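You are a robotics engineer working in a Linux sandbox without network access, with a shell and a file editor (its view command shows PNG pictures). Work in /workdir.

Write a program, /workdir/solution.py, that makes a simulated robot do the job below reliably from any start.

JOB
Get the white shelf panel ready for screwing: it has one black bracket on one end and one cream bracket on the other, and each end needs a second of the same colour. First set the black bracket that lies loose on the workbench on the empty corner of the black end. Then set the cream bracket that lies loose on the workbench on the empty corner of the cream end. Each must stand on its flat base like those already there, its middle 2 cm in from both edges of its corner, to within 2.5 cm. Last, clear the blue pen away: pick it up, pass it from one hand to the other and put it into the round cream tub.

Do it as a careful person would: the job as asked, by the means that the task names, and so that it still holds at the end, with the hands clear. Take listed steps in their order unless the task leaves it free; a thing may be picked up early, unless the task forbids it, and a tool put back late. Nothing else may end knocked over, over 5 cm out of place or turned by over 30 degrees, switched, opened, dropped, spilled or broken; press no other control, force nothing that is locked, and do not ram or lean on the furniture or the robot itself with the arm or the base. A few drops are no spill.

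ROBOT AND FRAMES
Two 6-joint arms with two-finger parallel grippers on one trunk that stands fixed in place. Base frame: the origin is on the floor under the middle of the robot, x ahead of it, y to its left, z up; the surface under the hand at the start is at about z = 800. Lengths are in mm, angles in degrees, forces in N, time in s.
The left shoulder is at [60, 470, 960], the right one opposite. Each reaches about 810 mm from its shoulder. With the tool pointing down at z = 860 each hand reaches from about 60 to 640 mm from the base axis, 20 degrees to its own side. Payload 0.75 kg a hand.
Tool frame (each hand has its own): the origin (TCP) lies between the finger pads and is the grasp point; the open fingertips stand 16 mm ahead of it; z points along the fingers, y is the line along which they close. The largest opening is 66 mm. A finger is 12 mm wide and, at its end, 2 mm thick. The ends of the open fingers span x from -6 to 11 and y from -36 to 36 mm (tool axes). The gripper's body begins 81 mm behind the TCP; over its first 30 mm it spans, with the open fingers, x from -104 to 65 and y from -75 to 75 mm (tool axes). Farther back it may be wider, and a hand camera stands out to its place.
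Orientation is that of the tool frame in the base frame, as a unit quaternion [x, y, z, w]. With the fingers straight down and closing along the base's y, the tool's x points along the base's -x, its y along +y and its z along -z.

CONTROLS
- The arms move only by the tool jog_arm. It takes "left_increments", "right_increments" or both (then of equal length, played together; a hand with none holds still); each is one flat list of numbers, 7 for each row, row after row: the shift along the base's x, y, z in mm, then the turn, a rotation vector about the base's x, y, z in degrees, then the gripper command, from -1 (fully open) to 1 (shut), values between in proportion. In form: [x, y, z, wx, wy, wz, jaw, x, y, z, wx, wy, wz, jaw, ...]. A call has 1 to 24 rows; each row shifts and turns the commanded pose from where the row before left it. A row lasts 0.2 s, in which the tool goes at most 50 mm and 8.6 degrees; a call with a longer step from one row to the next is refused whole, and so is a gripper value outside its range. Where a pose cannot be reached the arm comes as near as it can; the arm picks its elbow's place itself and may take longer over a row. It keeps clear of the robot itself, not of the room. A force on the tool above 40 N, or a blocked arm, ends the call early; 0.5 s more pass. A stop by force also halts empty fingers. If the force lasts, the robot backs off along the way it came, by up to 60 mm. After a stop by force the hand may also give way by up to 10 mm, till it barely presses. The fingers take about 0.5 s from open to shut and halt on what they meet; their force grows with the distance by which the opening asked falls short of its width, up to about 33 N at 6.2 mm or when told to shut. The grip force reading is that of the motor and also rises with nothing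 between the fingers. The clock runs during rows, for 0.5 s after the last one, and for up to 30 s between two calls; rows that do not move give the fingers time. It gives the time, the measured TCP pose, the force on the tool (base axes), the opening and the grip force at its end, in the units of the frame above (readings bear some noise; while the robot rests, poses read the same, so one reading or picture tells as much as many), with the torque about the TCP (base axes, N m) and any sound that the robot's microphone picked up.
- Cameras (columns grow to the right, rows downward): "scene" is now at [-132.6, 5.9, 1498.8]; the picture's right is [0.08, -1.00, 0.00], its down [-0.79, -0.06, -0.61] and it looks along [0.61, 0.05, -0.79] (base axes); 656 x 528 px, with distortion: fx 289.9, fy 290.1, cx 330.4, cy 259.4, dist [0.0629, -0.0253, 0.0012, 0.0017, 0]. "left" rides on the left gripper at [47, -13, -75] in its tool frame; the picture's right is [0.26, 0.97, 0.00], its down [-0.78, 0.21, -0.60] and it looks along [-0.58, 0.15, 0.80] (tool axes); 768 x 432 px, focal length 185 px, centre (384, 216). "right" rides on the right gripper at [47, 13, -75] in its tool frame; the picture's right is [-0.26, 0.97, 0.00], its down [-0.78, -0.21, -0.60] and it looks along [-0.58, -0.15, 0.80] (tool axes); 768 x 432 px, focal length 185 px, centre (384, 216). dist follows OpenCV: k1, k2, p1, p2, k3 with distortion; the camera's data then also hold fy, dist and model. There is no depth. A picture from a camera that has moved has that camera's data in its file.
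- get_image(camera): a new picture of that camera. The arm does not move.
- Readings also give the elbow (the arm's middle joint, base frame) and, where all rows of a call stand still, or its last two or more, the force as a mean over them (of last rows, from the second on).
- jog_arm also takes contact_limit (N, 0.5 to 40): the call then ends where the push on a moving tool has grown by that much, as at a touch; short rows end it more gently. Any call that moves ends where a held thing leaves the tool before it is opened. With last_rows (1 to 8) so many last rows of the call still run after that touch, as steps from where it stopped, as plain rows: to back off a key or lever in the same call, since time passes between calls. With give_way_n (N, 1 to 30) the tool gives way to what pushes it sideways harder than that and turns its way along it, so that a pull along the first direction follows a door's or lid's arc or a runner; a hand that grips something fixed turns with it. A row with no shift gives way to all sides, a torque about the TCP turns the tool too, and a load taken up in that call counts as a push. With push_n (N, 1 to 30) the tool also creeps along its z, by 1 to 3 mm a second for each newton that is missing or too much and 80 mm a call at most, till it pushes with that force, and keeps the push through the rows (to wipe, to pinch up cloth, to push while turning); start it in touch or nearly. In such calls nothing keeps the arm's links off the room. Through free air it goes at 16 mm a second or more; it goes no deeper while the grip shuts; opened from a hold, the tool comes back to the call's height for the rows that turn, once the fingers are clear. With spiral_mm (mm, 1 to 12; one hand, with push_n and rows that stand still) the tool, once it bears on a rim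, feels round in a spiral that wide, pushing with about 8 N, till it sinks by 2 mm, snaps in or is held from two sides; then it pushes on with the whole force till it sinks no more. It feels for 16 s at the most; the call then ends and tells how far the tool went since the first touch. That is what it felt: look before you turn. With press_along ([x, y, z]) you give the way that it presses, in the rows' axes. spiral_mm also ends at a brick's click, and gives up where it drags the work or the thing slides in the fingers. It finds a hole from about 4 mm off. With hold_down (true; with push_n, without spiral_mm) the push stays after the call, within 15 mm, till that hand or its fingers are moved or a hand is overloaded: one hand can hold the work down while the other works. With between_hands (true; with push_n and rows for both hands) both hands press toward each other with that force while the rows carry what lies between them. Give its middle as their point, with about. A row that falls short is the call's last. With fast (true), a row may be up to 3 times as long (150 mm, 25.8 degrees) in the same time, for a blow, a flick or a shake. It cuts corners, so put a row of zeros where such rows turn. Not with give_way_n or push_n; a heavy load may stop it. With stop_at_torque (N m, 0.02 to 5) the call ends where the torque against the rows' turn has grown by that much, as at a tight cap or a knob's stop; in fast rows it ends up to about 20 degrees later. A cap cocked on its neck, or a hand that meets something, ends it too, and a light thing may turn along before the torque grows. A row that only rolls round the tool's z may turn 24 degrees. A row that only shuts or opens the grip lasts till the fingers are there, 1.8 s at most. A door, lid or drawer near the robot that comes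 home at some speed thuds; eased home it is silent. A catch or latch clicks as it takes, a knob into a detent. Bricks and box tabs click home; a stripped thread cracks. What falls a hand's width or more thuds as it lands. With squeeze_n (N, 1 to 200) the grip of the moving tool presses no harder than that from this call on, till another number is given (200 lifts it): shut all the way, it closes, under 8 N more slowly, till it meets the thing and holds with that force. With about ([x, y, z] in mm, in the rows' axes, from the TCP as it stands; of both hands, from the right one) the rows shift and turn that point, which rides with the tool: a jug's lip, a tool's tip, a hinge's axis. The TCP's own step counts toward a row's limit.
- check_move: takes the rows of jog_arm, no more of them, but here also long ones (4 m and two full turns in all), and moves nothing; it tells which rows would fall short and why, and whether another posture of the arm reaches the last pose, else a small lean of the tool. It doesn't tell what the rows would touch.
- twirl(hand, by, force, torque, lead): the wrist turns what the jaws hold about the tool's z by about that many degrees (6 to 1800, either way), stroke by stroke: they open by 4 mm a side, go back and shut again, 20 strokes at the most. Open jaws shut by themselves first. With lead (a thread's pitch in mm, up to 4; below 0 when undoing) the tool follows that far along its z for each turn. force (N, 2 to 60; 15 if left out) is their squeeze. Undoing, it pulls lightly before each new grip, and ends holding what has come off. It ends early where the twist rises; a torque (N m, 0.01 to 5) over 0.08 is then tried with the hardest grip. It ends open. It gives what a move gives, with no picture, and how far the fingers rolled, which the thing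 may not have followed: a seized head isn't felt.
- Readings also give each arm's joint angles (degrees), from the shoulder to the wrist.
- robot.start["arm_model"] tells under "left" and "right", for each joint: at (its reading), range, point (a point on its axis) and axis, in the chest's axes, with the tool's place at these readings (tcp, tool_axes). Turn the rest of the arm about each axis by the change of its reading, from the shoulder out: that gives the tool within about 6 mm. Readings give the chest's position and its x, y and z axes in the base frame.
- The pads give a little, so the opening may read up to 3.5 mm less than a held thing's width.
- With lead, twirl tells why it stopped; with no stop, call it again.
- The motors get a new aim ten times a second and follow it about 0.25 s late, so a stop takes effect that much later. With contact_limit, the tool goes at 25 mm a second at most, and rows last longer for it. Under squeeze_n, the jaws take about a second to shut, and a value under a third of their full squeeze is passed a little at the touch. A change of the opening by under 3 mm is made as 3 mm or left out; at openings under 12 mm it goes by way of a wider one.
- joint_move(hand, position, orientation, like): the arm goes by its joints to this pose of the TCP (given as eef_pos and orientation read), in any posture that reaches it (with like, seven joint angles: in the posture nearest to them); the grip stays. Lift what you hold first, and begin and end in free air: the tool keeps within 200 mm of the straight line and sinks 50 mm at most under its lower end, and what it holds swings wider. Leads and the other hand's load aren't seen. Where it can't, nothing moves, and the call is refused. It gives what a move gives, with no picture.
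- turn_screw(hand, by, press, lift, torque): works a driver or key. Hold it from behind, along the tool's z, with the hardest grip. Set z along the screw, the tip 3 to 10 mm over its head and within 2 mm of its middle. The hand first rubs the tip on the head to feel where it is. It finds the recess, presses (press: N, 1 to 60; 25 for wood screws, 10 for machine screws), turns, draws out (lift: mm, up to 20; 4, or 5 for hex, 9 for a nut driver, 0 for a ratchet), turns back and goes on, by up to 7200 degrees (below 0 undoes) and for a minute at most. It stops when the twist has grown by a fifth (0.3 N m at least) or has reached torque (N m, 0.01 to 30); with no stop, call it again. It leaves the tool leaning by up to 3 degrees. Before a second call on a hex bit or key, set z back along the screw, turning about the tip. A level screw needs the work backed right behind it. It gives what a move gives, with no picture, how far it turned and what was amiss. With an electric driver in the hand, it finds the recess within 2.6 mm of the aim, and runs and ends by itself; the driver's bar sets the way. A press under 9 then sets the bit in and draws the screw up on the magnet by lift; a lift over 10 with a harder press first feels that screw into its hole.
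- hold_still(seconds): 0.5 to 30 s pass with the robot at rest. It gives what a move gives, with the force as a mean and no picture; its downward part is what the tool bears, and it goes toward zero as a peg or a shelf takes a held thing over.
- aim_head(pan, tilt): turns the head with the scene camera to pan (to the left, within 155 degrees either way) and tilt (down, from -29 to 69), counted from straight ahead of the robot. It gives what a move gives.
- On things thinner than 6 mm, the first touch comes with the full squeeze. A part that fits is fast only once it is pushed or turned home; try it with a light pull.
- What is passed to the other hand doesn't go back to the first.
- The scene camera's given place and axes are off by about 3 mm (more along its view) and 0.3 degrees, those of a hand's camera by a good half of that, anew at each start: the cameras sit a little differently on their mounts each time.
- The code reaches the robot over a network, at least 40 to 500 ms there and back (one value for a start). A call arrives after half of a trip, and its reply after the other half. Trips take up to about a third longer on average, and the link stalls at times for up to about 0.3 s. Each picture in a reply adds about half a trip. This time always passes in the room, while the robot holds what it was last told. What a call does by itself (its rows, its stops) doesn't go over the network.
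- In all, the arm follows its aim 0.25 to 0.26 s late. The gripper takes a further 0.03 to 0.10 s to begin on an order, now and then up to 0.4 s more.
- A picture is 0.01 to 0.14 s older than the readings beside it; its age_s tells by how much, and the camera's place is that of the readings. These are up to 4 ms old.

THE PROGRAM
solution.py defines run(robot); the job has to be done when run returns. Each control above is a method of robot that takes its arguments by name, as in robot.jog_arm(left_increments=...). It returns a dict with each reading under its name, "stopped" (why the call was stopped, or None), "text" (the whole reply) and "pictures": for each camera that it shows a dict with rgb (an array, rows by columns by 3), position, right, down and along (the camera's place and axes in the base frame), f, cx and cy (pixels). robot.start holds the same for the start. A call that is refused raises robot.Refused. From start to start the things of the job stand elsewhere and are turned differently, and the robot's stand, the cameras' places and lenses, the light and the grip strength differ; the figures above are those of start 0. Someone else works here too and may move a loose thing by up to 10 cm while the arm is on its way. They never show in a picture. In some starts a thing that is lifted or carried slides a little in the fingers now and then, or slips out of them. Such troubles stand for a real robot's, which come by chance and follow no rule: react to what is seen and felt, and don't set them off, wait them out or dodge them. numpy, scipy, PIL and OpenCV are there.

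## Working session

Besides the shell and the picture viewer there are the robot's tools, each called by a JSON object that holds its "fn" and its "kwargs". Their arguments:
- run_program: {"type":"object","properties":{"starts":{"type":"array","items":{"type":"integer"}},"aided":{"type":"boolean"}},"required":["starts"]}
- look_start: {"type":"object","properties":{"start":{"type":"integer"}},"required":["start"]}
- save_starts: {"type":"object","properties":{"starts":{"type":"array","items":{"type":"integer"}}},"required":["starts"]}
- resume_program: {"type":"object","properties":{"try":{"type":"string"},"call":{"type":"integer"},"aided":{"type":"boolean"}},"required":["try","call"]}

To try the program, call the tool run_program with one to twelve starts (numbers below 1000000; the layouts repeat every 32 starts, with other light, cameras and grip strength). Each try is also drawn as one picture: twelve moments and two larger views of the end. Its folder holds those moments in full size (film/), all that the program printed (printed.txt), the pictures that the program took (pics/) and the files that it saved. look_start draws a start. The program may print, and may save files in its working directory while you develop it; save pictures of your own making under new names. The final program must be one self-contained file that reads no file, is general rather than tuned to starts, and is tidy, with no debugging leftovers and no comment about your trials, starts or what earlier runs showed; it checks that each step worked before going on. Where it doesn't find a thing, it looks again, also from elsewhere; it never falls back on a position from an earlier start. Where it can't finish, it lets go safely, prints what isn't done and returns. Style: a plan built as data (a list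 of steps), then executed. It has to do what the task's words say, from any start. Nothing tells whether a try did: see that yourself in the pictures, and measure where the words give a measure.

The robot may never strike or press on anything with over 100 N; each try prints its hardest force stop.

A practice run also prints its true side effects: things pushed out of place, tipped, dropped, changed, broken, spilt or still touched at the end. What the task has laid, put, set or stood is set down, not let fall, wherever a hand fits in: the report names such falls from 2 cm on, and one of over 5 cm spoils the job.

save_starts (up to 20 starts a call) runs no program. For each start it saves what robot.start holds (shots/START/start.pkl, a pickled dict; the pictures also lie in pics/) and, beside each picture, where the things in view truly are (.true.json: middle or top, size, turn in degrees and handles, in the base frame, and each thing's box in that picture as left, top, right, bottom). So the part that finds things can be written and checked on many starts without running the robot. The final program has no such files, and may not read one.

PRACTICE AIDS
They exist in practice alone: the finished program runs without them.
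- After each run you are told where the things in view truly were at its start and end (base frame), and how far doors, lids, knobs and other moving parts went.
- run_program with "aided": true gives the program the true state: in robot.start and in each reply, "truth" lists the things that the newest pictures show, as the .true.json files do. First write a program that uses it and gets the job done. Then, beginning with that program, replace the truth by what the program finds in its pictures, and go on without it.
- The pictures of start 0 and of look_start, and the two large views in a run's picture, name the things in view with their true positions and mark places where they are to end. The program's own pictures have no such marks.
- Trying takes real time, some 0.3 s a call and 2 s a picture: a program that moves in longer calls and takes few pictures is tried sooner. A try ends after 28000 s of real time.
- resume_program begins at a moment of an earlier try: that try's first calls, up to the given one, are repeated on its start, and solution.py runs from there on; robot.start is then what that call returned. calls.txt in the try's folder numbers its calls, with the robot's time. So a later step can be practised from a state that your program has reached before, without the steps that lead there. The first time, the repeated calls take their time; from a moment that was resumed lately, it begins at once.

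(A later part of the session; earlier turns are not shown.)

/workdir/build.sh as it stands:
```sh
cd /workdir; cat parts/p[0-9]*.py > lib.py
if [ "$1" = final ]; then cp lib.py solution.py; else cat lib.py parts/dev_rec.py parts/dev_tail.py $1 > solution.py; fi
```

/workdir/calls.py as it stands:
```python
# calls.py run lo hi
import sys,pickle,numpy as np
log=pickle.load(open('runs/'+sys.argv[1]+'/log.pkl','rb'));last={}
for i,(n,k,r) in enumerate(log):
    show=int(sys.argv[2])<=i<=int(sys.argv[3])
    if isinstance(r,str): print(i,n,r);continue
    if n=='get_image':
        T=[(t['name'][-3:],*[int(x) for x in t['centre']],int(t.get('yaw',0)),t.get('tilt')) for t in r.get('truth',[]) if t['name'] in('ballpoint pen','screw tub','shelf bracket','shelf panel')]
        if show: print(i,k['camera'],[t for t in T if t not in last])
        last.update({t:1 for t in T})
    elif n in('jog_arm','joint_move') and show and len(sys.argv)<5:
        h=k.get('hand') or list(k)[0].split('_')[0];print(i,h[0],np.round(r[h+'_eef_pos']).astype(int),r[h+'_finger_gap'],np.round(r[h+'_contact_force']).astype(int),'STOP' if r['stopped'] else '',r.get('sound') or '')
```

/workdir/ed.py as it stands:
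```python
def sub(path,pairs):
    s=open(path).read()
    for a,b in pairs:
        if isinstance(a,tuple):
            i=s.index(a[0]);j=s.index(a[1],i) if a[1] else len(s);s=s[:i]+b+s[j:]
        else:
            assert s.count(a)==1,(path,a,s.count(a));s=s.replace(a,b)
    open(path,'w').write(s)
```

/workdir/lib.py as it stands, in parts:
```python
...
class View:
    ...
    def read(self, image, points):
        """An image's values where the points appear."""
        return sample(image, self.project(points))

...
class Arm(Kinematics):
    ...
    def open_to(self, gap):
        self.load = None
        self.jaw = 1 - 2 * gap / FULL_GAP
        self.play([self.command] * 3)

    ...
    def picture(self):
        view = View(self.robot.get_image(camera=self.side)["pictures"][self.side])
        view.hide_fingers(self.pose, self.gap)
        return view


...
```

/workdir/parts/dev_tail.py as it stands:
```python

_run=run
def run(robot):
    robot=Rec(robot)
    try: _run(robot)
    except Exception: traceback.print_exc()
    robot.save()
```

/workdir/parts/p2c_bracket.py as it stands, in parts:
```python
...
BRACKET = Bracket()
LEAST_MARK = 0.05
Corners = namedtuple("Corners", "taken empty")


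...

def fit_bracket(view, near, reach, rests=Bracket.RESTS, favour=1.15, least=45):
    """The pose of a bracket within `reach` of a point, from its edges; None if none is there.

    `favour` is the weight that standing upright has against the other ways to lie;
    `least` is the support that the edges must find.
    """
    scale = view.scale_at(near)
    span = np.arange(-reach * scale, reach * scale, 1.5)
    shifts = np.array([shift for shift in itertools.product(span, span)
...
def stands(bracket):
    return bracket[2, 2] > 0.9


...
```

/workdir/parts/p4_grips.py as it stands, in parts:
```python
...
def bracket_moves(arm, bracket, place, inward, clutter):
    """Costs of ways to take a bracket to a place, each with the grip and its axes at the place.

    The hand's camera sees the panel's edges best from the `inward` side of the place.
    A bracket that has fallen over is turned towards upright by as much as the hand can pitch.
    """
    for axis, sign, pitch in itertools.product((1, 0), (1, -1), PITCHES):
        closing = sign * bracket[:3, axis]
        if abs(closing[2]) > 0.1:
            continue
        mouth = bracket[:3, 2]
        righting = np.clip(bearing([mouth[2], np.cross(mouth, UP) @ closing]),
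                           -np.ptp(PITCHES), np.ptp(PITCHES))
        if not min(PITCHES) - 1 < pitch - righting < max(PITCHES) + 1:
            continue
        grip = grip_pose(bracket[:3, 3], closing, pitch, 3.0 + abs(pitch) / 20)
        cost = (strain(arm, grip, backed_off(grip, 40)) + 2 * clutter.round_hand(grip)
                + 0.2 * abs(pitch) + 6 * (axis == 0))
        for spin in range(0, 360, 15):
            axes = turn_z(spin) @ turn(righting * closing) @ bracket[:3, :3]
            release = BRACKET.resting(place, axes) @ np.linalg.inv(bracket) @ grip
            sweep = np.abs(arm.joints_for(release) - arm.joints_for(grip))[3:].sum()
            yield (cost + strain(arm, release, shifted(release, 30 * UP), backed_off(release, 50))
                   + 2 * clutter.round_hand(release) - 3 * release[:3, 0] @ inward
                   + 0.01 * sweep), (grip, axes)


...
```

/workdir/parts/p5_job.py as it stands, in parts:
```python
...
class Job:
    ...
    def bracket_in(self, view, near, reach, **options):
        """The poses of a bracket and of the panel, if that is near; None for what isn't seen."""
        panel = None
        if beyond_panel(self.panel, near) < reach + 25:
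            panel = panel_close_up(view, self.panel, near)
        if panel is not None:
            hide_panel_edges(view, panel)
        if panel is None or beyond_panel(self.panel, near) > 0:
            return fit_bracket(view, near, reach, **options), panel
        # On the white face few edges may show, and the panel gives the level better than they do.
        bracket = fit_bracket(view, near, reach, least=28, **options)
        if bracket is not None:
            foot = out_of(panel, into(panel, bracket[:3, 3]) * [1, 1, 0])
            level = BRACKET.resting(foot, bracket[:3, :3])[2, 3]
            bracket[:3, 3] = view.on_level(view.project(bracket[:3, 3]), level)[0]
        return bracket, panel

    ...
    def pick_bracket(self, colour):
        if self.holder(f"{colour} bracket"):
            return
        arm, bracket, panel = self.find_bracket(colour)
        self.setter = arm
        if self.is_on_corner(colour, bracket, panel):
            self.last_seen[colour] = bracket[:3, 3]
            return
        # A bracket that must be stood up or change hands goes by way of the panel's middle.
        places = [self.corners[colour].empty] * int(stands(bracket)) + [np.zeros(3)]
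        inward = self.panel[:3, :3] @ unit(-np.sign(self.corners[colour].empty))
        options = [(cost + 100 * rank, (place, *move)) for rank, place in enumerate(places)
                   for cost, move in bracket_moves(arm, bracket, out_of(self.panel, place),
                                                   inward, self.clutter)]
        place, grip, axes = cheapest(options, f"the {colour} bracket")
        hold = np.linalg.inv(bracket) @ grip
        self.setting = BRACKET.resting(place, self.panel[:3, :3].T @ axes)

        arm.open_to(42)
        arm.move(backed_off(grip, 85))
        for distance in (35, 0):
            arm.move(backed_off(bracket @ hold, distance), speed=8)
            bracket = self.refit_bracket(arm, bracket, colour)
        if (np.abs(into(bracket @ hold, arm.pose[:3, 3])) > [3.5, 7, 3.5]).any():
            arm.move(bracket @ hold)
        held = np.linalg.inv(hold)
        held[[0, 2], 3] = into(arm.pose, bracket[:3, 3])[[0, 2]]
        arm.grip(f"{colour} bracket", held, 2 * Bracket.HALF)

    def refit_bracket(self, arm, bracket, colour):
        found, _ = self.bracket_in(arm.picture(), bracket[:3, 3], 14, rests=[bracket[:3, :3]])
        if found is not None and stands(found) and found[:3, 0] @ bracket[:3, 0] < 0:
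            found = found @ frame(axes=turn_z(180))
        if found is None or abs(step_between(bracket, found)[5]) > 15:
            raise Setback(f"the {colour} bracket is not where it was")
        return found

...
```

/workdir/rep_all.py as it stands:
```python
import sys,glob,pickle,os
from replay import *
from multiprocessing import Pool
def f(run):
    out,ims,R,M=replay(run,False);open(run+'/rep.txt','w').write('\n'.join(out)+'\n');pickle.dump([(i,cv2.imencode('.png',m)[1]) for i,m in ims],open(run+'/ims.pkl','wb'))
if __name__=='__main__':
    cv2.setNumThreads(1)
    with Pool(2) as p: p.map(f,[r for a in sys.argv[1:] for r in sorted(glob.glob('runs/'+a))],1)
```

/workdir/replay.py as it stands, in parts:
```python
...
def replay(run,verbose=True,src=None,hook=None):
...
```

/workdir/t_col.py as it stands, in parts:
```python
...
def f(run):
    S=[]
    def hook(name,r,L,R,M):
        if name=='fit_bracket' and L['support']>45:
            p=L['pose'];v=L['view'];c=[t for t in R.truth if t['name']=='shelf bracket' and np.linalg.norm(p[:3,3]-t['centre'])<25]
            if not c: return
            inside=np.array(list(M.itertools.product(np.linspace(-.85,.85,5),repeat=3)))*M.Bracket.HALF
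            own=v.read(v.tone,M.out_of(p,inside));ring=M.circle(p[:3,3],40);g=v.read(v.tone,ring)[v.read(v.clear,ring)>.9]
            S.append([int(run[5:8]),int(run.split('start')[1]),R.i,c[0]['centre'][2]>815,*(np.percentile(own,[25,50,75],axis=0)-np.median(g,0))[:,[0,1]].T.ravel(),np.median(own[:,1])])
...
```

View /workdir/tmp/a.png

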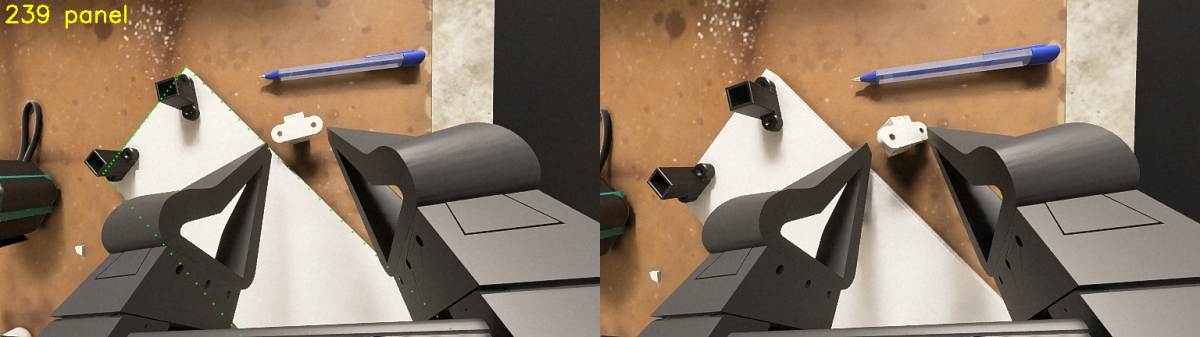

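```bash
cd /workdir && python - <<'E'
from ed import sub
sub('parts/p2c_bracket.py',[("favour=1.15, least=45):","favour=1.15, least=SURE_SUPPORT):"),
 ("LEAST_MARK = 0.05\n","LEAST_MARK = 0.05\nSURE_SUPPORT, FAINT_SUPPORT = 60.0, 28.0\n")])
sub('parts/p5_job.py',[("""        bracket = fit_bracket(view, near, reach, least=28, **options)""","""        bracket = fit_bracket(view, near, reach, **{**options, "least": FAINT_SUPPORT})"""),
 ("""        found, _ = self.bracket_in(arm.picture(), bracket[:3, 3], 14, rests=[bracket[:3, :3]])
""","""        found, _ = self.bracket_in(arm.picture(), bracket[:3, 3], 14, rests=[bracket[:3, :3]],
                                   least=FAINT_SUPPORT)
"""),
 ("        arm.open_to(42)\n","        arm.open_to(42 if stands(bracket) else 54)\n")])
sub('parts/p4_grips.py',[("""        if abs(closing[2]) > 0.1:
            continue
        mouth = bracket[:3, 2]
""","""        mouth = bracket[:3, 2]
        if abs(closing[2]) > 0.1 or axis == 0 and mouth[2] < -0.5:
            continue
""")])
E
grep -h fit_bracket runs/00[789]*/rep.txt | awk '{print $4}' | sort -n | awk '$1<75' | tr '\n' ' '; sh build.sh && python -c "import solution"
```

```text
-36 -33 -24 30 38 38 40 40 41 44 46 46 46 47 49 51 52 52 55 58 59 64 64 64 65 68 68 68 69 70 70 70 70 72 72 73 74 
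```

```bash
cd /workdir && grep -B1 fit_bracket runs/00[9]*/rep.txt runs/010_start1/rep.txt | grep -v '^--' | awk '/fit_bracket/{if($4<78 && $4>0) print (p?"P ":"  ") $0} {p=/panel_close/}' | sed 's/runs.//;s/.rep.txt//' | cut -c1-120
```

```text
  009_start0:28 fit_bracket sup 46 black up=1 yaw -54 d [ -5.2  -2.9 -10.8] err [-13.   2.  -6.]
  009_start0:30 fit_bracket sup 55 black up=1 yaw -55 d [ 2.4 -2.8 -1.5] err [-10.  -0.  -8.]
P 009_start0:51 fit_bracket sup 59 black up=1 yaw -6 d [ 2.4  2.  -2.8] err [-5. -4. -9.]
P 009_start0:93 fit_bracket sup 46 cream up=1 yaw 91 d [-4.1  0.7 -3.7] err [-3.  9. -5.]
  009_start3:10 fit_bracket sup 77 black up=1 yaw 12 d [ -4.9 -17.7   0.6] err [ -4. -20.   1.]
  009_start3:13 fit_bracket sup 76 black up=1 yaw 12 d [-0.2 11.9 -3.7] err [-4. -8. -3.]
P 009_start3:85 fit_bracket sup 38 cream up=1 yaw 104 d [ 1.1 -2.8 -4.6] err [  0. -13. -11.]
P 009_start3:116 fit_bracket sup 52 cream up=1 yaw 102 d [ 13.  -22.7  -3.7] err [ 15. -20.  -3.]
P 009_start3:119 fit_bracket sup 40 cream up=1 yaw 105 d [-4.9  8.8 -4.5] err [  9. -12.  -4.]
P 009_start3:123 fit_bracket sup 51 cream up=1 yaw 100 d [  0.4   4.2 -11.9] err [  9.  -9. -13.]
P 009_start3:125 fit_bracket sup 30 cream up=1 yaw 103 d [-3.   3.6 -1.8] err [  6. -10.  -2.]
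P 009_start3:146 fit_bracket sup 65 cream up=1 yaw 102 d [  3.4  -2.5 -13.9] err [ 10. -11. -15.]
P 009_start5:78 fit_bracket sup 72 cream up=1 yaw 88 d [ 1.1  0.9 -2.3] err [ 0. -2.  1.]
  009_start8:10 fit_bracket sup 69 black up=1 yaw -180 d [-3.7 -3.3 -1.8] err [-7.  3. -1.]
  009_start8:13 fit_bracket sup 72 black up=1 yaw 177 d [ 1.6 -2.4 -1.6] err [-5.  0. -1.]
  009_start8:17 fit_bracket sup 70 black up=1 yaw 179 d [ 1.7  1.  -0.7] err [-3.  1. -2.]
  009_start8:19 fit_bracket sup 64 black up=1 yaw 180 d [ 1.5 -0.9 -1.5] err [-2.  0. -3.]
P 009_start8:82 fit_bracket sup 70 cream up=1 yaw 90 d [-1.8 -0.3 -2.7] err [-3. -0. -3.]
  009_start9:13 fit_bracket sup 73 black up=1 yaw 147 d [18.8 12.7 -1. ] err [-8. -6. -1.]
  009_start9:39 fit_bracket sup 44 cream up=0 yaw 121 d [-9.8 25.5 -2.7] err [ 41. 365.  -2.]
P 009_start9:49 fit_bracket sup 74 black up=1 yaw 44 d [-0.6 -8.5  0.1] err [-3.  0.  1.]
P 009_start9:55 fit_bracket sup 70 black up=1 yaw 43 d [ 0.9 -1.8  0.2] err [ 2. -3.  0.]
P 009_start9:77 fit_bracket sup 70 black up=1 yaw 1 d [ 9.3 -4.2  2.8] err [-8.  7.  3.]
```

{"fn": "run_program", "kwargs": {"starts": [9,12,13,14,15,16,17,18,19], "aided": true}}

```text
start 9: the program ran to its end; ended at 247 s after 168 calls; force stops 0; side effects: none; picture: runs/011_start9/film.png
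truly, at the start (base frame, mm): shelf bracket middle [387.0, -375.0, 809.0], turned -27.0 degrees; shelf panel face top [382.0, -93.0, 810.0], turned -45.0 degrees; shelf bracket middle [453.0, 40.0, 809.0], turned -90.0 degrees; ballpoint pen middle [324.0, -227.0, 804.0], turned 95.0 degrees; screw tub middle [618.0, 7.0, 843.0], turned -2.0 degrees; shelf bracket middle [242.0, -9.0, 819.0], turned -90.0 degrees; shelf panel middle [382.0, -93.0, 805.0], turned -45.0 degrees; shelf bracket middle [529.0, -179.0, 819.0], turned -135.0 degrees; crumpled paper wipe middle [435.0, 308.0, 812.0], its own corners [[419.0, 355.0, 808.0], [402.0, 250.0, 805.0], [475.0, 261.0, 813.0], [450.0, 368.0, 815.0]], 67% lying open; wrist loop middle [669.0, -216.0, 803.0]; tape measure middle [671.0, -144.0, 818.0], turned 50.0 degrees; spray button middle [705.0, 41.0, 915.0], slid to -0.0 (shut 0.0, open 4.0); steel pincers middle [443.0, 342.0, 805.0], turned -155.0 degrees; sprayer collar middle [705.0, 41.0, 898.0], turned 110.0 degrees; pincers handle middle [448.0, 356.0, 804.0], turned to -0.0 degrees (shut 0.0, open 30.0)
truly, at the end (base frame, mm): shelf bracket middle [455.0, -234.0, 819.0], turned -73.0 degrees; shelf panel face top [382.0, -93.0, 810.0], turned -45.0 degrees; shelf bracket middle [306.0, 53.0, 819.0], turned -74.0 degrees; ballpoint pen middle [603.0, 13.0, 861.0], turned -41.0 degrees; screw tub middle [618.0, 7.0, 843.0], turned -2.0 degrees; screw box middle [364.0, 480.0, 828.0], turned -66.0 degrees; notched plastic strip middle [414.0, 586.0, 801.0], turned -64.0 degrees; plastic sliver middle [479.0, 451.0, 803.0], turned -61.0 degrees; pincers handle middle [448.0, 356.0, 804.0], turned to -0.0 degrees (shut 0.0, open 30.0); crumpled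 paper wipe middle [435.0, 308.0, 812.0], its own corners [[419.0, 355.0, 808.0], [402.0, 250.0, 805.0], [475.0, 261.0, 813.0], [450.0, 368.0, 815.0]], 67% lying open; steel pincers middle [443.0, 342.0, 805.0], turned -155.0 degrees; long drawer board middle [626.0, -553.0, 885.0], turned -6.0 degrees; long drawer board middle [626.0, -551.0, 875.0], turned -6.0 degrees; long drawer board middle [628.0, -553.0, 865.0], turned -6.0 degrees; marking gauge strip middle [556.0, 346.0, 804.0], turned -102.0 degrees; long drawer board middle [627.0, -549.0, 855.0], turned -6.0 degrees
truly, parts that move: spray button slides from 0 (shut) to 4 (open) mm: -0 at the start, -0 to -0 on the way, -0 at the end; pincers handle turns from 0 (shut) to 30 (open) degrees: -0 at the start, -0 to -0 on the way, -0 at the end; tape hook slides from 0 (shut) to 400 (open) mm: -0 at the start, -0 to -0 on the way, -0 at the end; tape lock slides from 0 (shut) to 7 (open) mm: 0 at the start, 0 to 0 on the way, 0 at the end; battery release button slides from 0 (shut) to 4 (open) mm: -0 at the start, -0 to -0 on the way, -0 at the end

start 12: the program ran to its end; ended at 231 s after 166 calls; force stops 0; side effects: none; picture: runs/011_start12/film.png
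truly, at the start (base frame, mm): shelf bracket middle [371.0, -425.0, 809.0], turned 131.0 degrees; shelf panel face top [382.0, -143.0, 810.0], turned -45.0 degrees; shelf bracket middle [453.0, -10.0, 809.0], turned -90.0 degrees; ballpoint pen middle [324.0, -277.0, 804.0], turned 95.0 degrees; screw tub middle [615.0, 71.0, 843.0], turned -74.0 degrees; shelf bracket middle [242.0, -59.0, 819.0], turned -90.0 degrees; shelf panel middle [382.0, -143.0, 805.0], turned -45.0 degrees; crumpled paper wipe middle [435.0, 258.0, 812.0], its own corners [[419.0, 305.0, 808.0], [402.0, 200.0, 805.0], [475.0, 211.0, 813.0], [450.0, 318.0, 815.0]], 67% lying open; steel pincers middle [443.0, 292.0, 805.0], turned -155.0 degrees; pincers handle middle [448.0, 306.0, 804.0], turned to 0.0 degrees (shut 0.0, open 30.0); shelf bracket middle [529.0, -229.0, 819.0], turned -135.0 degrees; marking gauge strip middle [556.0, 296.0, 804.0], turned -102.0 degrees; spray button middle [705.0, -9.0, 915.0], slid to -0.0 (shut 0.0, open 4.0)
truly, at the end (base frame, mm): shelf bracket middle [454.0, -287.0, 819.0], turned 102.0 degrees; shelf panel face top [382.0, -143.0, 810.0], turned -45.0 degrees; shelf bracket middle [308.0, -3.0, 819.0], turned -90.0 degrees; ballpoint pen middle [606.0, 64.0, 859.0], turned 47.0 degrees; screw tub middle [617.0, 70.0, 843.0], turned -74.0 degrees; screw box middle [364.0, 430.0, 828.0], turned -66.0 degrees; notched plastic strip middle [414.0, 536.0, 801.0], turned -64.0 degrees; plastic sliver middle [479.0, 401.0, 803.0], turned -61.0 degrees; pincers handle middle [448.0, 306.0, 804.0], turned to 0.0 degrees (shut 0.0, open 30.0); steel pincers middle [443.0, 292.0, 805.0], turned -155.0 degrees; crumpled paper wipe middle [435.0,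 258.0, 812.0], its own corners [[419.0, 305.0, 808.0], [402.0, 200.0, 805.0], [475.0, 211.0, 813.0], [450.0, 318.0, 815.0]], 67% lying open; long drawer board middle [626.0, -603.0, 885.0], turned -6.0 degrees; long drawer board middle [626.0, -601.0, 875.0], turned -6.0 degrees; long drawer board middle [628.0, -603.0, 865.0], turned -6.0 degrees; marking gauge strip middle [556.0, 296.0, 804.0], turned -102.0 degrees; long drawer board middle [627.0, -599.0, 855.0], turned -6.0 degrees
truly, parts that move: pincers handle turns from 0 (shut) to 30 (open) degrees: 0 at the start, 0 to 0 on the way, 0 at the end; spray button slides from 0 (shut) to 4 (open) mm: -0 at the start, -0 to -0 on the way, -0 at the end; tape hook slides from 0 (shut) to 400 (open) mm: -0 at the start, -0 to -0 on the way, -0 at the end; tape lock slides from 0 (shut) to 7 (open) mm: 0 at the start, 0 to 0 on the way, 0 at the end

start 13: the program ran to its end; ended at 303 s after 165 calls; force stops 0; side effects: none; picture: runs/011_start13/film.png
truly, at the start (base frame, mm): shelf bracket middle [365.0, -383.0, 809.0], turned 143.0 degrees; shelf panel face top [382.0, -93.0, 810.0], turned -45.0 degrees; shelf bracket middle [453.0, 40.0, 809.0], turned -90.0 degrees; ballpoint pen middle [324.0, -227.0, 804.0], turned 95.0 degrees; screw tub middle [622.0, 34.0, 843.0], turned 169.0 degrees; shelf bracket middle [242.0, -9.0, 819.0], turned -90.0 degrees; shelf panel middle [382.0, -93.0, 805.0], turned -45.0 degrees; crumpled paper wipe middle [435.0, 307.0, 812.0], its own corners [[419.0, 355.0, 808.0], [402.0, 250.0, 805.0], [475.0, 261.0, 813.0], [450.0, 368.0, 815.0]], 67% lying open; shelf bracket middle [529.0, -179.0, 819.0], turned -135.0 degrees;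 steel pincers middle [443.0, 342.0, 805.0], turned -155.0 degrees; pincers handle middle [448.0, 356.0, 804.0], turned to -0.0 degrees (shut 0.0, open 30.0); spray button middle [705.0, 40.0, 915.0], slid to -0.0 (shut 0.0, open 4.0)
truly, at the end (base frame, mm): shelf bracket middle [460.0, -232.0, 819.0], turned 100.0 degrees; shelf panel face top [383.0, -93.0, 810.0], turned -45.0 degrees; shelf bracket middle [307.0, 51.0, 819.0], turned -89.0 degrees; ballpoint pen middle [607.0, 49.0, 865.0], turned 15.0 degrees; screw tub middle [622.0, 34.0, 843.0], turned 169.0 degrees; screw box middle [365.0, 479.0, 828.0], turned -66.0 degrees; notched plastic strip middle [414.0, 586.0, 801.0], turned -64.0 degrees; plastic sliver middle [479.0, 451.0, 803.0], turned -61.0 degrees; pincers handle middle [448.0, 356.0, 804.0], turned to -0.0 degrees (shut 0.0, open 30.0); crumpled paper wipe middle [435.0, 307.0, 812.0], its own corners [[419.0, 355.0, 808.0], [402.0, 250.0, 805.0], [475.0, 261.0, 813.0], [450.0, 368.0, 815.0]], 67% lying open; steel pincers middle [443.0, 342.0, 805.0], turned -155.0 degrees; long drawer board middle [626.0, -554.0, 885.0], turned -6.0 degrees; long drawer board middle [626.0, -552.0, 875.0], turned -6.0 degrees; marking gauge strip middle [556.0, 346.0, 804.0], turned -102.0 degrees; long drawer board middle [628.0, -553.0, 865.0], turned -6.0 degrees; long drawer board middle [627.0, -549.0, 855.0], turned -6.0 degrees
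truly, parts that move: pincers handle turns from 0 (shut) to 30 (open) degrees: -0 at the start, -0 to -0 on the way, -0 at the end; spray button slides from 0 (shut) to 4 (open) mm: -0 at the start, -0 to -0 on the way, -0 at the end; tape hook slides from 0 (shut) to 400 (open) mm: -0 at the start, -0 to -0 on the way, -0 at the end; tape lock slides from 0 (shut) to 7 (open) mm: 0 at the start, 0 to 0 on the way, 0 at the end

start 14: the program ran to its end; ended at 967 s after 559 calls; force stops 0; side effects: none; picture: runs/011_start14/film.png
truly, at the start (base frame, mm): shelf bracket middle [390.0, -316.0, 809.0], turned 171.0 degrees; shelf panel face top [382.0, -43.0, 810.0], turned -45.0 degrees; shelf bracket middle [453.0, 90.0, 809.0], turned -90.0 degrees; ballpoint pen middle [324.0, -177.0, 804.0], turned 95.0 degrees; screw tub middle [613.0, 155.0, 843.0], turned -177.0 degrees; shelf bracket middle [242.0, 41.0, 819.0], turned -90.0 degrees; shelf panel middle [382.0, -43.0, 805.0], turned -45.0 degrees; shelf bracket middle [529.0, -129.0, 819.0], turned -135.0 degrees; crumpled paper wipe middle [435.0, 357.0, 812.0], its own corners [[419.0, 405.0, 808.0], [402.0, 300.0, 805.0], [475.0, 311.0, 813.0], [450.0, 418.0, 815.0]], 67% lying open
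truly, at the end (base frame, mm): shelf bracket middle [456.0, -188.0, 819.0], turned 97.0 degrees; shelf panel face top [383.0, -43.0, 810.0], turned -45.0 degrees; shelf bracket middle [307.0, 103.0, 819.0], turned -106.0 degrees; ballpoint pen middle [590.0, 142.0, 867.0], turned 29.0 degrees; screw tub middle [612.0, 154.0, 843.0], turned -178.0 degrees; screw box middle [365.0, 529.0, 828.0], turned -66.0 degrees; crumpled paper wipe middle [435.0, 357.0, 812.0], its own corners [[419.0, 405.0, 808.0], [402.0, 300.0, 805.0], [475.0, 311.0, 813.0], [450.0, 418.0, 815.0]], 67% lying open; pincers handle middle [448.0, 406.0, 804.0], turned to -0.0 degrees (shut 0.0, open 30.0); steel pincers middle [443.0, 392.0, 805.0], turned -155.0 degrees; plastic sliver middle [479.0, 501.0, 803.0], turned -61.0 degrees; notched plastic strip middle [414.0, 636.0, 801.0], turned -64.0 degrees; long drawer board middle [626.0, -504.0, 885.0], turned -6.0 degrees; long drawer board middle [626.0, -502.0, 875.0], turned -6.0 degrees; marking gauge strip middle [556.0, 396.0, 804.0], turned -102.0 degrees; long drawer board middle [628.0, -503.0, 865.0], turned -6.0 degrees; long drawer board middle [627.0, -499.0, 855.0], turned -6.0 degrees
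truly, parts that move: pincers handle turns from 0 (shut) to 30 (open) degrees: -0 at the start, -0 to -0 on the way, -0 at the end; spray button slides from 0 (shut) to 4 (open) mm: -0 at the start, -0 to -0 on the way, -0 at the end; tape hook slides from 0 (shut) to 400 (open) mm: -0 at the start, -0 to -0 on the way, -0 at the end; tape lock slides from 0 (shut) to 7 (open) mm: 0 at the start, 0 to 0 on the way, 0 at the end
Setback: the black bracket was not found
Setback: the black bracket was not found
Setback: the black bracket was not found
Setback: the black bracket was not found

start 15: the program ran to its end; ended at 277 s after 183 calls; force stops 0; side effects: none; picture: runs/011_start15/film.png
truly, at the start (base frame, mm): shelf bracket middle [423.0, -331.0, 809.0], turned -80.0 degrees; shelf panel face top [382.0, -93.0, 810.0], turned -45.0 degrees; shelf bracket middle [453.0, 40.0, 809.0], turned -90.0 degrees; ballpoint pen middle [324.0, -227.0, 804.0], turned 95.0 degrees; screw tub middle [612.0, -4.0, 843.0], turned -100.0 degrees; shelf bracket middle [242.0, -9.0, 819.0], turned -90.0 degrees; shelf panel middle [382.0, -93.0, 805.0], turned -45.0 degrees; crumpled paper wipe middle [435.0, 307.0, 812.0], its own corners [[419.0, 355.0, 808.0], [402.0, 250.0, 805.0], [475.0, 261.0, 813.0], [450.0, 368.0, 815.0]], 67% lying open; shelf bracket middle [529.0, -179.0, 819.0], turned -135.0 degrees; steel pincers middle [443.0, 342.0, 805.0], turned -155.0 degrees; pincers handle middle [448.0, 356.0, 804.0], turned to 0.0 degrees (shut 0.0, open 30.0)
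truly, at the end (base frame, mm): shelf bracket middle [456.0, -236.0, 819.0], turned -80.0 degrees; shelf panel face top [383.0, -94.0, 810.0], turned -45.0 degrees; shelf bracket middle [310.0, 52.0, 819.0], turned -81.0 degrees; ballpoint pen middle [603.0, -1.0, 859.0], turned -117.0 degrees; screw tub middle [612.0, -4.0, 843.0], turned -100.0 degrees; screw box middle [365.0, 479.0, 828.0], turned -66.0 degrees; notched plastic strip middle [414.0, 586.0, 801.0], turned -64.0 degrees; plastic sliver middle [479.0, 451.0, 803.0], turned -61.0 degrees; pincers handle middle [448.0, 356.0, 804.0], turned to 0.0 degrees (shut 0.0, open 30.0); crumpled paper wipe middle [435.0, 307.0, 812.0], its own corners [[419.0, 355.0, 808.0], [402.0, 250.0, 805.0], [475.0, 261.0, 813.0], [450.0, 368.0, 815.0]], 67% lying open; steel pincers middle [443.0, 342.0, 805.0], turned -155.0 degrees; long drawer board middle [626.0, -554.0, 885.0], turned -6.0 degrees; long drawer board middle [626.0, -552.0, 875.0], turned -6.0 degrees; marking gauge strip middle [556.0, 346.0, 804.0], turned -102.0 degrees; long drawer board middle [628.0, -553.0, 865.0], turned -6.0 degrees; long drawer board middle [627.0, -549.0, 855.0], turned -6.0 degrees
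truly, parts that move: pincers handle turns from 0 (shut) to 30 (open) degrees: 0 at the start, 0 to 0 on the way, 0 at the end; spray button slides from 0 (shut) to 4 (open) mm: -0 at the start, -0 to -0 on the way, -0 at the end; tape hook slides from 0 (shut) to 400 (open) mm: -0 at the start, -0 to -0 on the way, -0 at the end; battery release button slides from 0 (shut) to 4 (open) mm: -0 at the start, -0 to -0 on the way, -0 at the end
Setback: the cream bracket is not where it was

start 16: the program ran to its end; ended at 237 s after 155 calls; force stops 0; side effects: none; picture: runs/011_start16/film.png
truly, at the start (base frame, mm): shelf bracket middle [290.0, -318.0, 809.0], turned -125.0 degrees; shelf panel face top [382.0, -93.0, 810.0], turned -45.0 degrees; shelf bracket middle [453.0, 40.0, 809.0], turned -90.0 degrees; ballpoint pen middle [324.0, -227.0, 804.0], turned 95.0 degrees; screw tub middle [635.0, 125.0, 843.0], turned -162.0 degrees; shelf bracket middle [242.0, -9.0, 819.0], turned -90.0 degrees; shelf panel middle [382.0, -93.0, 805.0], turned -45.0 degrees; crumpled paper wipe middle [435.0, 308.0, 812.0], its own corners [[419.0, 355.0, 808.0], [402.0, 250.0, 805.0], [475.0, 261.0, 813.0], [450.0, 368.0, 815.0]], 67% lying open; shelf bracket middle [529.0, -179.0, 819.0], turned -135.0 degrees; steel pincers middle [443.0, 342.0, 805.0], turned -155.0 degrees; pincers handle middle [448.0, 356.0, 804.0], turned to 0.0 degrees (shut 0.0, open 30.0)
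truly, at the end (base frame, mm): shelf bracket middle [453.0, -237.0, 819.0], turned 102.0 degrees; shelf panel face top [383.0, -93.0, 810.0], turned -45.0 degrees; shelf bracket middle [311.0, 52.0, 819.0], turned -91.0 degrees; ballpoint pen middle [619.0, 130.0, 862.0], turned 9.0 degrees; screw tub middle [635.0, 125.0, 843.0], turned -162.0 degrees; screw box middle [364.0, 480.0, 828.0], turned -66.0 degrees; notched plastic strip middle [414.0, 586.0, 801.0], turned -64.0 degrees; plastic sliver middle [479.0, 451.0, 803.0], turned -61.0 degrees; pincers handle middle [448.0, 356.0, 804.0], turned to 0.0 degrees (shut 0.0, open 30.0); crumpled paper wipe middle [435.0, 308.0, 812.0], its own corners [[419.0, 355.0, 808.0], [402.0, 250.0, 805.0], [475.0, 261.0, 813.0], [450.0, 368.0, 815.0]], 67% lying open; steel pincers middle [443.0, 342.0, 805.0], turned -155.0 degrees; long drawer board middle [626.0, -553.0, 885.0], turned -6.0 degrees; long drawer board middle [626.0, -551.0, 875.0], turned -6.0 degrees; marking gauge strip middle [556.0, 346.0, 804.0], turned -102.0 degrees; long drawer board middle [628.0, -553.0, 865.0], turned -6.0 degrees; long drawer board middle [627.0, -549.0, 855.0], turned -6.0 degrees
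truly, parts that move: pincers handle turns from 0 (shut) to 30 (open) degrees: 0 at the start, 0 to 0 on the way, 0 at the end; tape hook slides from 0 (shut) to 400 (open) mm: -0 at the start, -0 to -0 on the way, -0 at the end; spray button slides from 0 (shut) to 4 (open) mm: -0 at the start, -0 to -0 on the way, -0 at the end; tape lock slides from 0 (shut) to 7 (open) mm: 0 at the start, 0 to 0 on the way, 0 at the end

start 17: the program ran to its end; ended at 299 s after 176 calls; force stops 0; side effects: none; picture: runs/011_start17/film.png
truly, at the start (base frame, mm): shelf bracket middle [376.0, -315.0, 809.0], turned 61.0 degrees; shelf panel face top [382.0, -93.0, 810.0], turned -45.0 degrees; shelf bracket middle [453.0, 40.0, 809.0], turned -90.0 degrees; ballpoint pen middle [324.0, -227.0, 804.0], turned 95.0 degrees; screw tub middle [624.0, -8.0, 843.0], turned -91.0 degrees; shelf bracket middle [242.0, -9.0, 819.0], turned -90.0 degrees; shelf panel middle [382.0, -93.0, 805.0], turned -45.0 degrees; shelf bracket middle [529.0, -179.0, 819.0], turned -135.0 degrees; crumpled paper wipe middle [435.0, 308.0, 812.0], its own corners [[419.0, 355.0, 808.0], [402.0, 250.0, 805.0], [475.0, 261.0, 813.0], [450.0, 368.0, 815.0]], 67% lying open; steel pincers middle [443.0, 342.0, 805.0], turned -155.0 degrees; pincers handle middle [448.0, 356.0, 804.0], turned to 0.0 degrees (shut 0.0, open 30.0)
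truly, at the end (base frame, mm): shelf bracket middle [452.0, -238.0, 819.0], turned 76.0 degrees; shelf panel face top [382.0, -93.0, 810.0], turned -45.0 degrees; shelf bracket middle [310.0, 52.0, 819.0], turned -92.0 degrees; ballpoint pen middle [618.0, 4.0, 859.0], turned -25.0 degrees; screw tub middle [625.0, -8.0, 843.0], turned -91.0 degrees; screw box middle [364.0, 480.0, 828.0], turned -66.0 degrees; notched plastic strip middle [414.0, 586.0, 801.0], turned -64.0 degrees; pincers handle middle [448.0, 356.0, 804.0], turned to 0.0 degrees (shut 0.0, open 30.0); crumpled paper wipe middle [435.0, 308.0, 812.0], its own corners [[419.0, 355.0, 808.0], [402.0, 250.0, 805.0], [475.0, 261.0, 813.0], [450.0, 368.0, 815.0]], 67% lying open; steel pincers middle [443.0, 342.0, 805.0], turned -155.0 degrees; long drawer board middle [626.0, -553.0, 885.0], turned -6.0 degrees; long drawer board middle [626.0, -551.0, 875.0], turned -6.0 degrees; marking gauge strip middle [556.0, 346.0, 804.0], turned -102.0 degrees; long drawer board middle [628.0, -553.0, 865.0], turned -6.0 degrees; long drawer board middle [627.0, -549.0, 855.0], turned -6.0 degrees; long drawer board middle [630.0, -551.0, 845.0], turned -6.0 degrees
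truly, parts that move: pincers handle turns from 0 (shut) to 30 (open) degrees: 0 at the start, 0 to 0 on the way, 0 at the end; spray button slides from 0 (shut) to 4 (open) mm: -0 at the start, -0 to -0 on the way, -0 at the end; tape hook slides from 0 (shut) to 400 (open) mm: -0 at the start, -0 to -0 on the way, -0 at the end; tape lock slides from 0 (shut) to 7 (open) mm: 0 at the start, 0 to 0 on the way, 0 at the end; battery release button slides from 0 (shut) to 4 (open) mm: -0 at the start, -0 to -0 on the way, -0 at the end
Setback: the pen is not in sight

start 18: the program ran to its end; ended at 935 s after 511 calls; force stops 0; side effects: bracket tipped; bracket was dropped, not set down; picture: runs/011_start18/film.png
truly, at the start (base frame, mm): shelf bracket middle [428.0, -360.0, 809.0], turned -161.0 degrees; shelf panel face top [432.0, -93.0, 810.0], turned -45.0 degrees; shelf bracket middle [503.0, 40.0, 809.0], turned -90.0 degrees; ballpoint pen middle [374.0, -227.0, 804.0], turned 95.0 degrees; screw tub middle [706.0, 129.0, 843.0], turned 169.0 degrees; shelf bracket middle [292.0, -9.0, 819.0], turned -90.0 degrees; shelf panel middle [432.0, -93.0, 805.0], turned -45.0 degrees; shelf bracket middle [579.0, -179.0, 819.0], turned -135.0 degrees; crumpled paper wipe middle [485.0, 308.0, 812.0], its own corners [[469.0, 355.0, 808.0], [452.0, 250.0, 805.0], [525.0, 261.0, 813.0], [500.0, 368.0, 815.0]], 67% lying open
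truly, at the end (base frame, mm): shelf panel face top [432.0, -93.0, 810.0], turned -45.0 degrees; shelf bracket middle [503.0, 40.0, 809.0], turned -90.0 degrees; ballpoint pen middle [374.0, -227.0, 804.0], turned 95.0 degrees; screw tub middle [706.0, 129.0, 843.0], turned 169.0 degrees; screw box middle [414.0, 480.0, 828.0], turned -66.0 degrees; notched plastic strip middle [464.0, 586.0, 801.0], turned -64.0 degrees; pincers handle middle [498.0, 356.0, 804.0], turned to -0.0 degrees (shut 0.0, open 30.0); plastic sliver middle [529.0, 451.0, 803.0], turned -61.0 degrees; crumpled paper wipe middle [485.0, 308.0, 812.0], its own corners [[469.0, 355.0, 808.0], [452.0, 250.0, 805.0], [525.0, 261.0, 813.0], [500.0, 368.0, 815.0]], 67% lying open; steel pincers middle [493.0, 342.0, 805.0], turned -155.0 degrees
truly, parts that move: pincers handle turns from 0 (shut) to 30 (open) degrees: -0 at the start, -0 to -0 on the way, -0 at the end; spray button slides from 0 (shut) to 4 (open) mm: -0 at the start, -0 to -0 on the way, -0 at the end; tape hook slides from 0 (shut) to 400 (open) mm: -0 at the start, -0 to -0 on the way, -0 at the end
Setback: the black bracket is not where it was
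Setback: the right hand missed the black bracket
Setback: the black bracket was not found
Setback: the black bracket was not found
Setback: the black bracket was not found
Setback: the black bracket was not found
Setback: the black bracket was not found
Not done: set the black bracket on the empty corner of the black end
Not done: set the cream bracket on the empty corner of the cream end
Not done: pass the pen from one hand to the other and put it into the tub
Not done: see that both brackets still stand on their corners

start 19: the program ran to its end; ended at 239 s after 161 calls; force stops 0; side effects: none; picture: runs/011_start19/film.png
truly, at the start (base frame, mm): shelf bracket middle [373.0, -374.0, 809.0], turned -4.0 degrees; shelf panel face top [382.0, -143.0, 810.0], turned -45.0 degrees; shelf bracket middle [453.0, -10.0, 809.0], turned -90.0 degrees; ballpoint pen middle [324.0, -277.0, 804.0], turned 95.0 degrees; screw tub middle [606.0, -19.0, 843.0], turned -1.0 degrees; shelf bracket middle [242.0, -59.0, 819.0], turned -90.0 degrees; shelf panel middle [382.0, -143.0, 805.0], turned -45.0 degrees; crumpled paper wipe middle [435.0, 258.0, 812.0], its own corners [[419.0, 305.0, 808.0], [402.0, 200.0, 805.0], [475.0, 211.0, 813.0], [450.0, 318.0, 815.0]], 67% lying open; steel pincers middle [443.0, 292.0, 805.0], turned -155.0 degrees; pincers handle middle [448.0, 306.0, 804.0], turned to -0.0 degrees (shut 0.0, open 30.0); shelf bracket middle [529.0, -229.0, 819.0], turned -135.0 degrees; spray button middle [705.0, -9.0, 915.0], slid to -0.0 (shut 0.0, open 4.0)
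truly, at the end (base frame, mm): shelf bracket middle [455.0, -288.0, 819.0], turned -80.0 degrees; shelf panel face top [383.0, -143.0, 810.0], turned -45.0 degrees; shelf bracket middle [311.0, 3.0, 819.0], turned -89.0 degrees; ballpoint pen middle [591.0, -13.0, 863.0], turned -4.0 degrees; screw tub middle [607.0, -20.0, 843.0], turned -1.0 degrees; screw box middle [364.0, 430.0, 828.0], turned -66.0 degrees; notched plastic strip middle [414.0, 536.0, 801.0], turned -64.0 degrees; pincers handle middle [448.0, 306.0, 804.0], turned to -0.0 degrees (shut 0.0, open 30.0); steel pincers middle [443.0, 292.0, 805.0], turned -155.0 degrees; crumpled paper wipe middle [435.0, 258.0, 812.0], its own corners [[419.0, 305.0, 808.0], [402.0, 200.0, 805.0], [475.0, 211.0, 813.0], [450.0, 318.0, 815.0]], 67% lying open; long drawer board middle [626.0, -603.0, 885.0], turned -6.0 degrees; long drawer board middle [626.0, -601.0, 875.0], turned -6.0 degrees; long drawer board middle [628.0, -603.0, 865.0], turned -6.0 degrees; marking gauge strip middle [556.0, 296.0, 804.0], turned -102.0 degrees; long drawer board middle [627.0, -599.0, 855.0], turned -6.0 degrees
truly, parts that move: pincers handle turns from 0 (shut) to 30 (open) degrees: -0 at the start, -0 to -0 on the way, -0 at the end; spray button slides from 0 (shut) to 4 (open) mm: -0 at the start, -0 to -0 on the way, -0 at the end; tape hook slides from 0 (shut) to 400 (open) mm: -0 at the start, -0 to -0 on the way, -0 at the end; tape lock slides from 0 (shut) to 7 (open) mm: 0 at the start, 0 to 0 on the way, 0 at the end
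```

```bash
cd /workdir && (OMP_NUM_THREADS=1 timeout 570 python rep_all.py '011_start1[48]' 2>&1 | tail -5); head -24 runs/011_start18/rep.txt | cut -c1-130; python calls.py 011_start18 14 50 | cut -c1-130 | grep -v '\[\]$'; echo; grep -E 'fit_bracket|>>>' runs/011_start14/rep.txt | head -24 | cut -c1-110
```

```text
10 fit_bracket sup 95 black up=1 yaw 19 d [-2.3  9.  -3. ] err [ 2.  5. -3.]
13 fit_bracket sup 100 black up=1 yaw 19 d [-1.7 -3.1 -2. ] err [ 0.  2. -2.]
13 cheapest the black bracket 8.5
17 fit_bracket sup -34 cream up=1 yaw -80 d [ 1.9 13.9 -3.6] err [62. 56. -5.]
17 >>> Setback: the black bracket is not where it was
28 fit_bracket sup 105 black up=1 yaw 20 d [ 3.   7.6 -2.6] err [ 1.  5. -2.]
31 fit_bracket sup 112 black up=1 yaw 17 d [-1.3 -3.5 -1.9] err [-0.  1. -2.]
31 cheapest the black bracket 9.3
35 fit_bracket sup 108 black up=1 yaw 18 d [-3.7 -0.3 -2.4] err [-4.  1. -4.]
37 fit_bracket sup 103 black up=1 yaw 16 d [-0.2 -1.9 -0.3] err [-3. -0. -4.]
38 grip right gap 39.7 held [ 1.7 -0.  14.7] q [ 26.  13. 128. -29.  46. 120.] tilt 20
38 >>> Setback: the right hand missed the black bracket
49 panel_close_up n 53 rot [ -1.1   1.5 -46.2]
49 fit_bracket sup 66 cream up=0 yaw 89 d [ 7.8 25.8  5.7] err [10. 73. -4.]
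56 fit_bracket sup 49 cream up=0 yaw 78 d [48.4  3.6  3.2] err [103. 341.   4.]
63 fit_bracket sup 55 cream up=0 yaw 85 d [30.6 19.6  1.2] err [  9. 220.  -8.]
70 panel_close_up n 52 rot [ -2.3   2.2 -46.1]
70 fit_bracket sup 30 cream up=0 yaw -92 d [-34.4 -21.4  -0.9] err [ 13.  59. -11.]
80 fit_bracket sup 37 cream up=0 yaw 5 d [-15.8  41.8  -0.5] err [-30. 202.  -0.]
90 panel_close_up n 37 rot [  1.8  -0.2 -46.3]
90 fit_bracket sup 1 cream up=0 yaw -118 d [ 31.7 -35.7  -3. ] err [ -43. -110.   -3.]
100 panel_close_up n 49 rot [  2.   -0.1 -46.4]
100 fit_bracket sup 16 cream up=0 yaw 7 d [-21.3  38.8  -0.1] err [-135.  -29.  -10.]
110 fit_bracket sup -10 cream up=0 yaw -154 d [18.2  3.4 -5.8] err [100. -83.  -5.]
14 r [ 428 -353  889] 42.1 [2 1 6]  
15 r [ 463 -347  899] 42.1 [-17  -4  -1]  
16 r [ 446 -351  851] 42.1 [2 0 6]  
17 right [('ket', 368, -400, 809, -160, 0)]
21 r [ 462 -345  896] 42.1 [ 1  0 -9]  
22 r [ 444 -350 1049] 42.1 [ 1  0 -8]  
23 r [ 293 -469 1116] 42.1 [10  1  8]  
26 r [ 292 -470 1116] 50.0 [10  1  8]  
27 r [ 366 -403  985] 50.0 [-11  -3  -2]  
29 r [ 368 -395 1000] 50.0 [-12  -3  -5]  
30 r [ 369 -394  890] 50.0 [2 0 6]  
32 r [ 368 -395  889] 42.1 [0 0 6]  
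33 r [ 357 -369  901] 42.1 [1 0 4]  
34 r [ 363 -385  855] 42.1 [1 2 6]  
36 r [ 363 -398  819] 42.1 [2 3 6]  
37 right [('ket', 367, -401, 809, -160, 0)]
38 r [ 363 -398  819] 39.7 [ 6  6 11]  
42 r [ 359 -380  869] 39.7 [  1   0 -10]  
43 r [ 357 -380 1053] 39.7 [ 2  1 -8]  
44 r [ 292 -470 1112] 39.7 [ 3  2 -8]  
45 scene [('ket', 291, -472, 1100, -90, 13)]
47 l [ 292  470 1116] 50.0 [8 2 8]  
48 l [292  39 983] 50.0 [-10  20  -7]  
49 left [('ket', 292, -9, 819, -90, 0)]

10 fit_bracket sup 59 black up=1 yaw -9 d [ 4.8 -2.2 -1.3] err [ 2. -8. -1.]
18 fit_bracket sup 42 cream up=1 yaw -78 d [ 10.  -37.6  -3.1] err [  8.  13. -13.]
27 fit_bracket sup 41 cream up=0 yaw 90 d [-27.9 -23.6   3.1] err [18. 63. -6.]
35 fit_bracket sup 41 cream up=0 yaw 123 d [-13.7  30.5  -3.9] err [ 31. 366.  -4.]
46 fit_bracket sup 18 cream up=0 yaw 46 d [-27.2  -3.1   0.8] err [37. 75.  1.]
57 fit_bracket sup 20 cream up=0 yaw 47 d [-26.4  25.4   1.4] err [35. 70.  2.]
67 fit_bracket sup 13 cream up=0 yaw 40 d [-4.8 -1.7 -5.6] err [  -2. -102.   -5.]
78 fit_bracket sup 67 cream up=1 yaw 89 d [-18.3 -31.4  -2.2] err [ 7. -4. -2.]
88 fit_bracket sup 13 cream up=1 yaw -34 d [55.  33.6 -1.9] err [ -5. -24.   9.]
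99 fit_bracket sup 17 cream up=0 yaw 44 d [-31.2  20.8   2.4] err [-94. -16.   3.]
102 >>> Setback: the black bracket was not found
110 fit_bracket sup 57 black up=1 yaw -10 d [ 4.6 -2.1 -1.9] err [ 2. -8. -2.]
118 fit_bracket sup 45 cream up=0 yaw 90 d [-25.2 -21.9   1.6] err [18. 59. -8.]
125 fit_bracket sup 44 cream up=0 yaw 122 d [-10.9  32.8  -3. ] err [ 31. 365.  -3.]
133 fit_bracket sup 52 cream up=1 yaw -87 d [  7.3 -27.   -2.7] err [  8.  15. -12.]
144 fit_bracket sup 20 cream up=0 yaw 46 d [-20.8   2.6   0.4] err [43. 81.  1.]
155 fit_bracket sup 18 cream up=0 yaw 47 d [-23.7  28.3   0.2] err [37. 73.  1.]
165 fit_bracket sup 8 cream up=0 yaw 90 d [ 13.3 -38.    2.3] err [103.  58.   3.]
176 fit_bracket sup 68 cream up=1 yaw 91 d [-18.4 -31.9  -1.4] err [ 7. -5. -1.]
186 fit_bracket sup 49 cream up=0 yaw -118 d [49.1 33.5  5.2] err [ -8. -27.  16.]
197 fit_bracket sup 11 cream up=0 yaw 39 d [-2.3 -2.7 -1.6] err [-68. -37.  -1.]
200 >>> Setback: the black bracket was not found
208 fit_bracket sup 39 black up=1 yaw -9 d [ 5.5 -5.4 -3.2] err [ 2. -8. -3.]
216 fit_bracket sup 44 cream up=1 yaw -80 d [ 10.3 -37.6  -3.5] err [  8.  13. -13.]
```

```bash
cd /workdir && nproc && python - <<'E'
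s=open('rep_all.py').read()
s=s.replace("    out,ims,R,M=replay(run,False);","""    F=[]
    def hook(name,r,L,R,M):
        if name=='fit_bracket':
            p=L['pose'];c=[t['centre'] for t in R.truth if t['name']=='shelf bracket'] or [[0,0,0]]
            F.append((R.i,p,L['support'],L['reach'],np.linalg.norm((np.array(c)-p[:3,3])[:,:2],axis=1).min()))
    out,ims,R,M=replay(run,False,hook=hook);pickle.dump(F,open(run+'/fits.pkl','wb'));""")
open('rep_all.py','w').write(s)
E
OMP_NUM_THREADS=1 timeout 1500 python rep_all.py '011_*' '010_start10' '009_start[089]' 2>&1 | tail -5
```

```text
2
```

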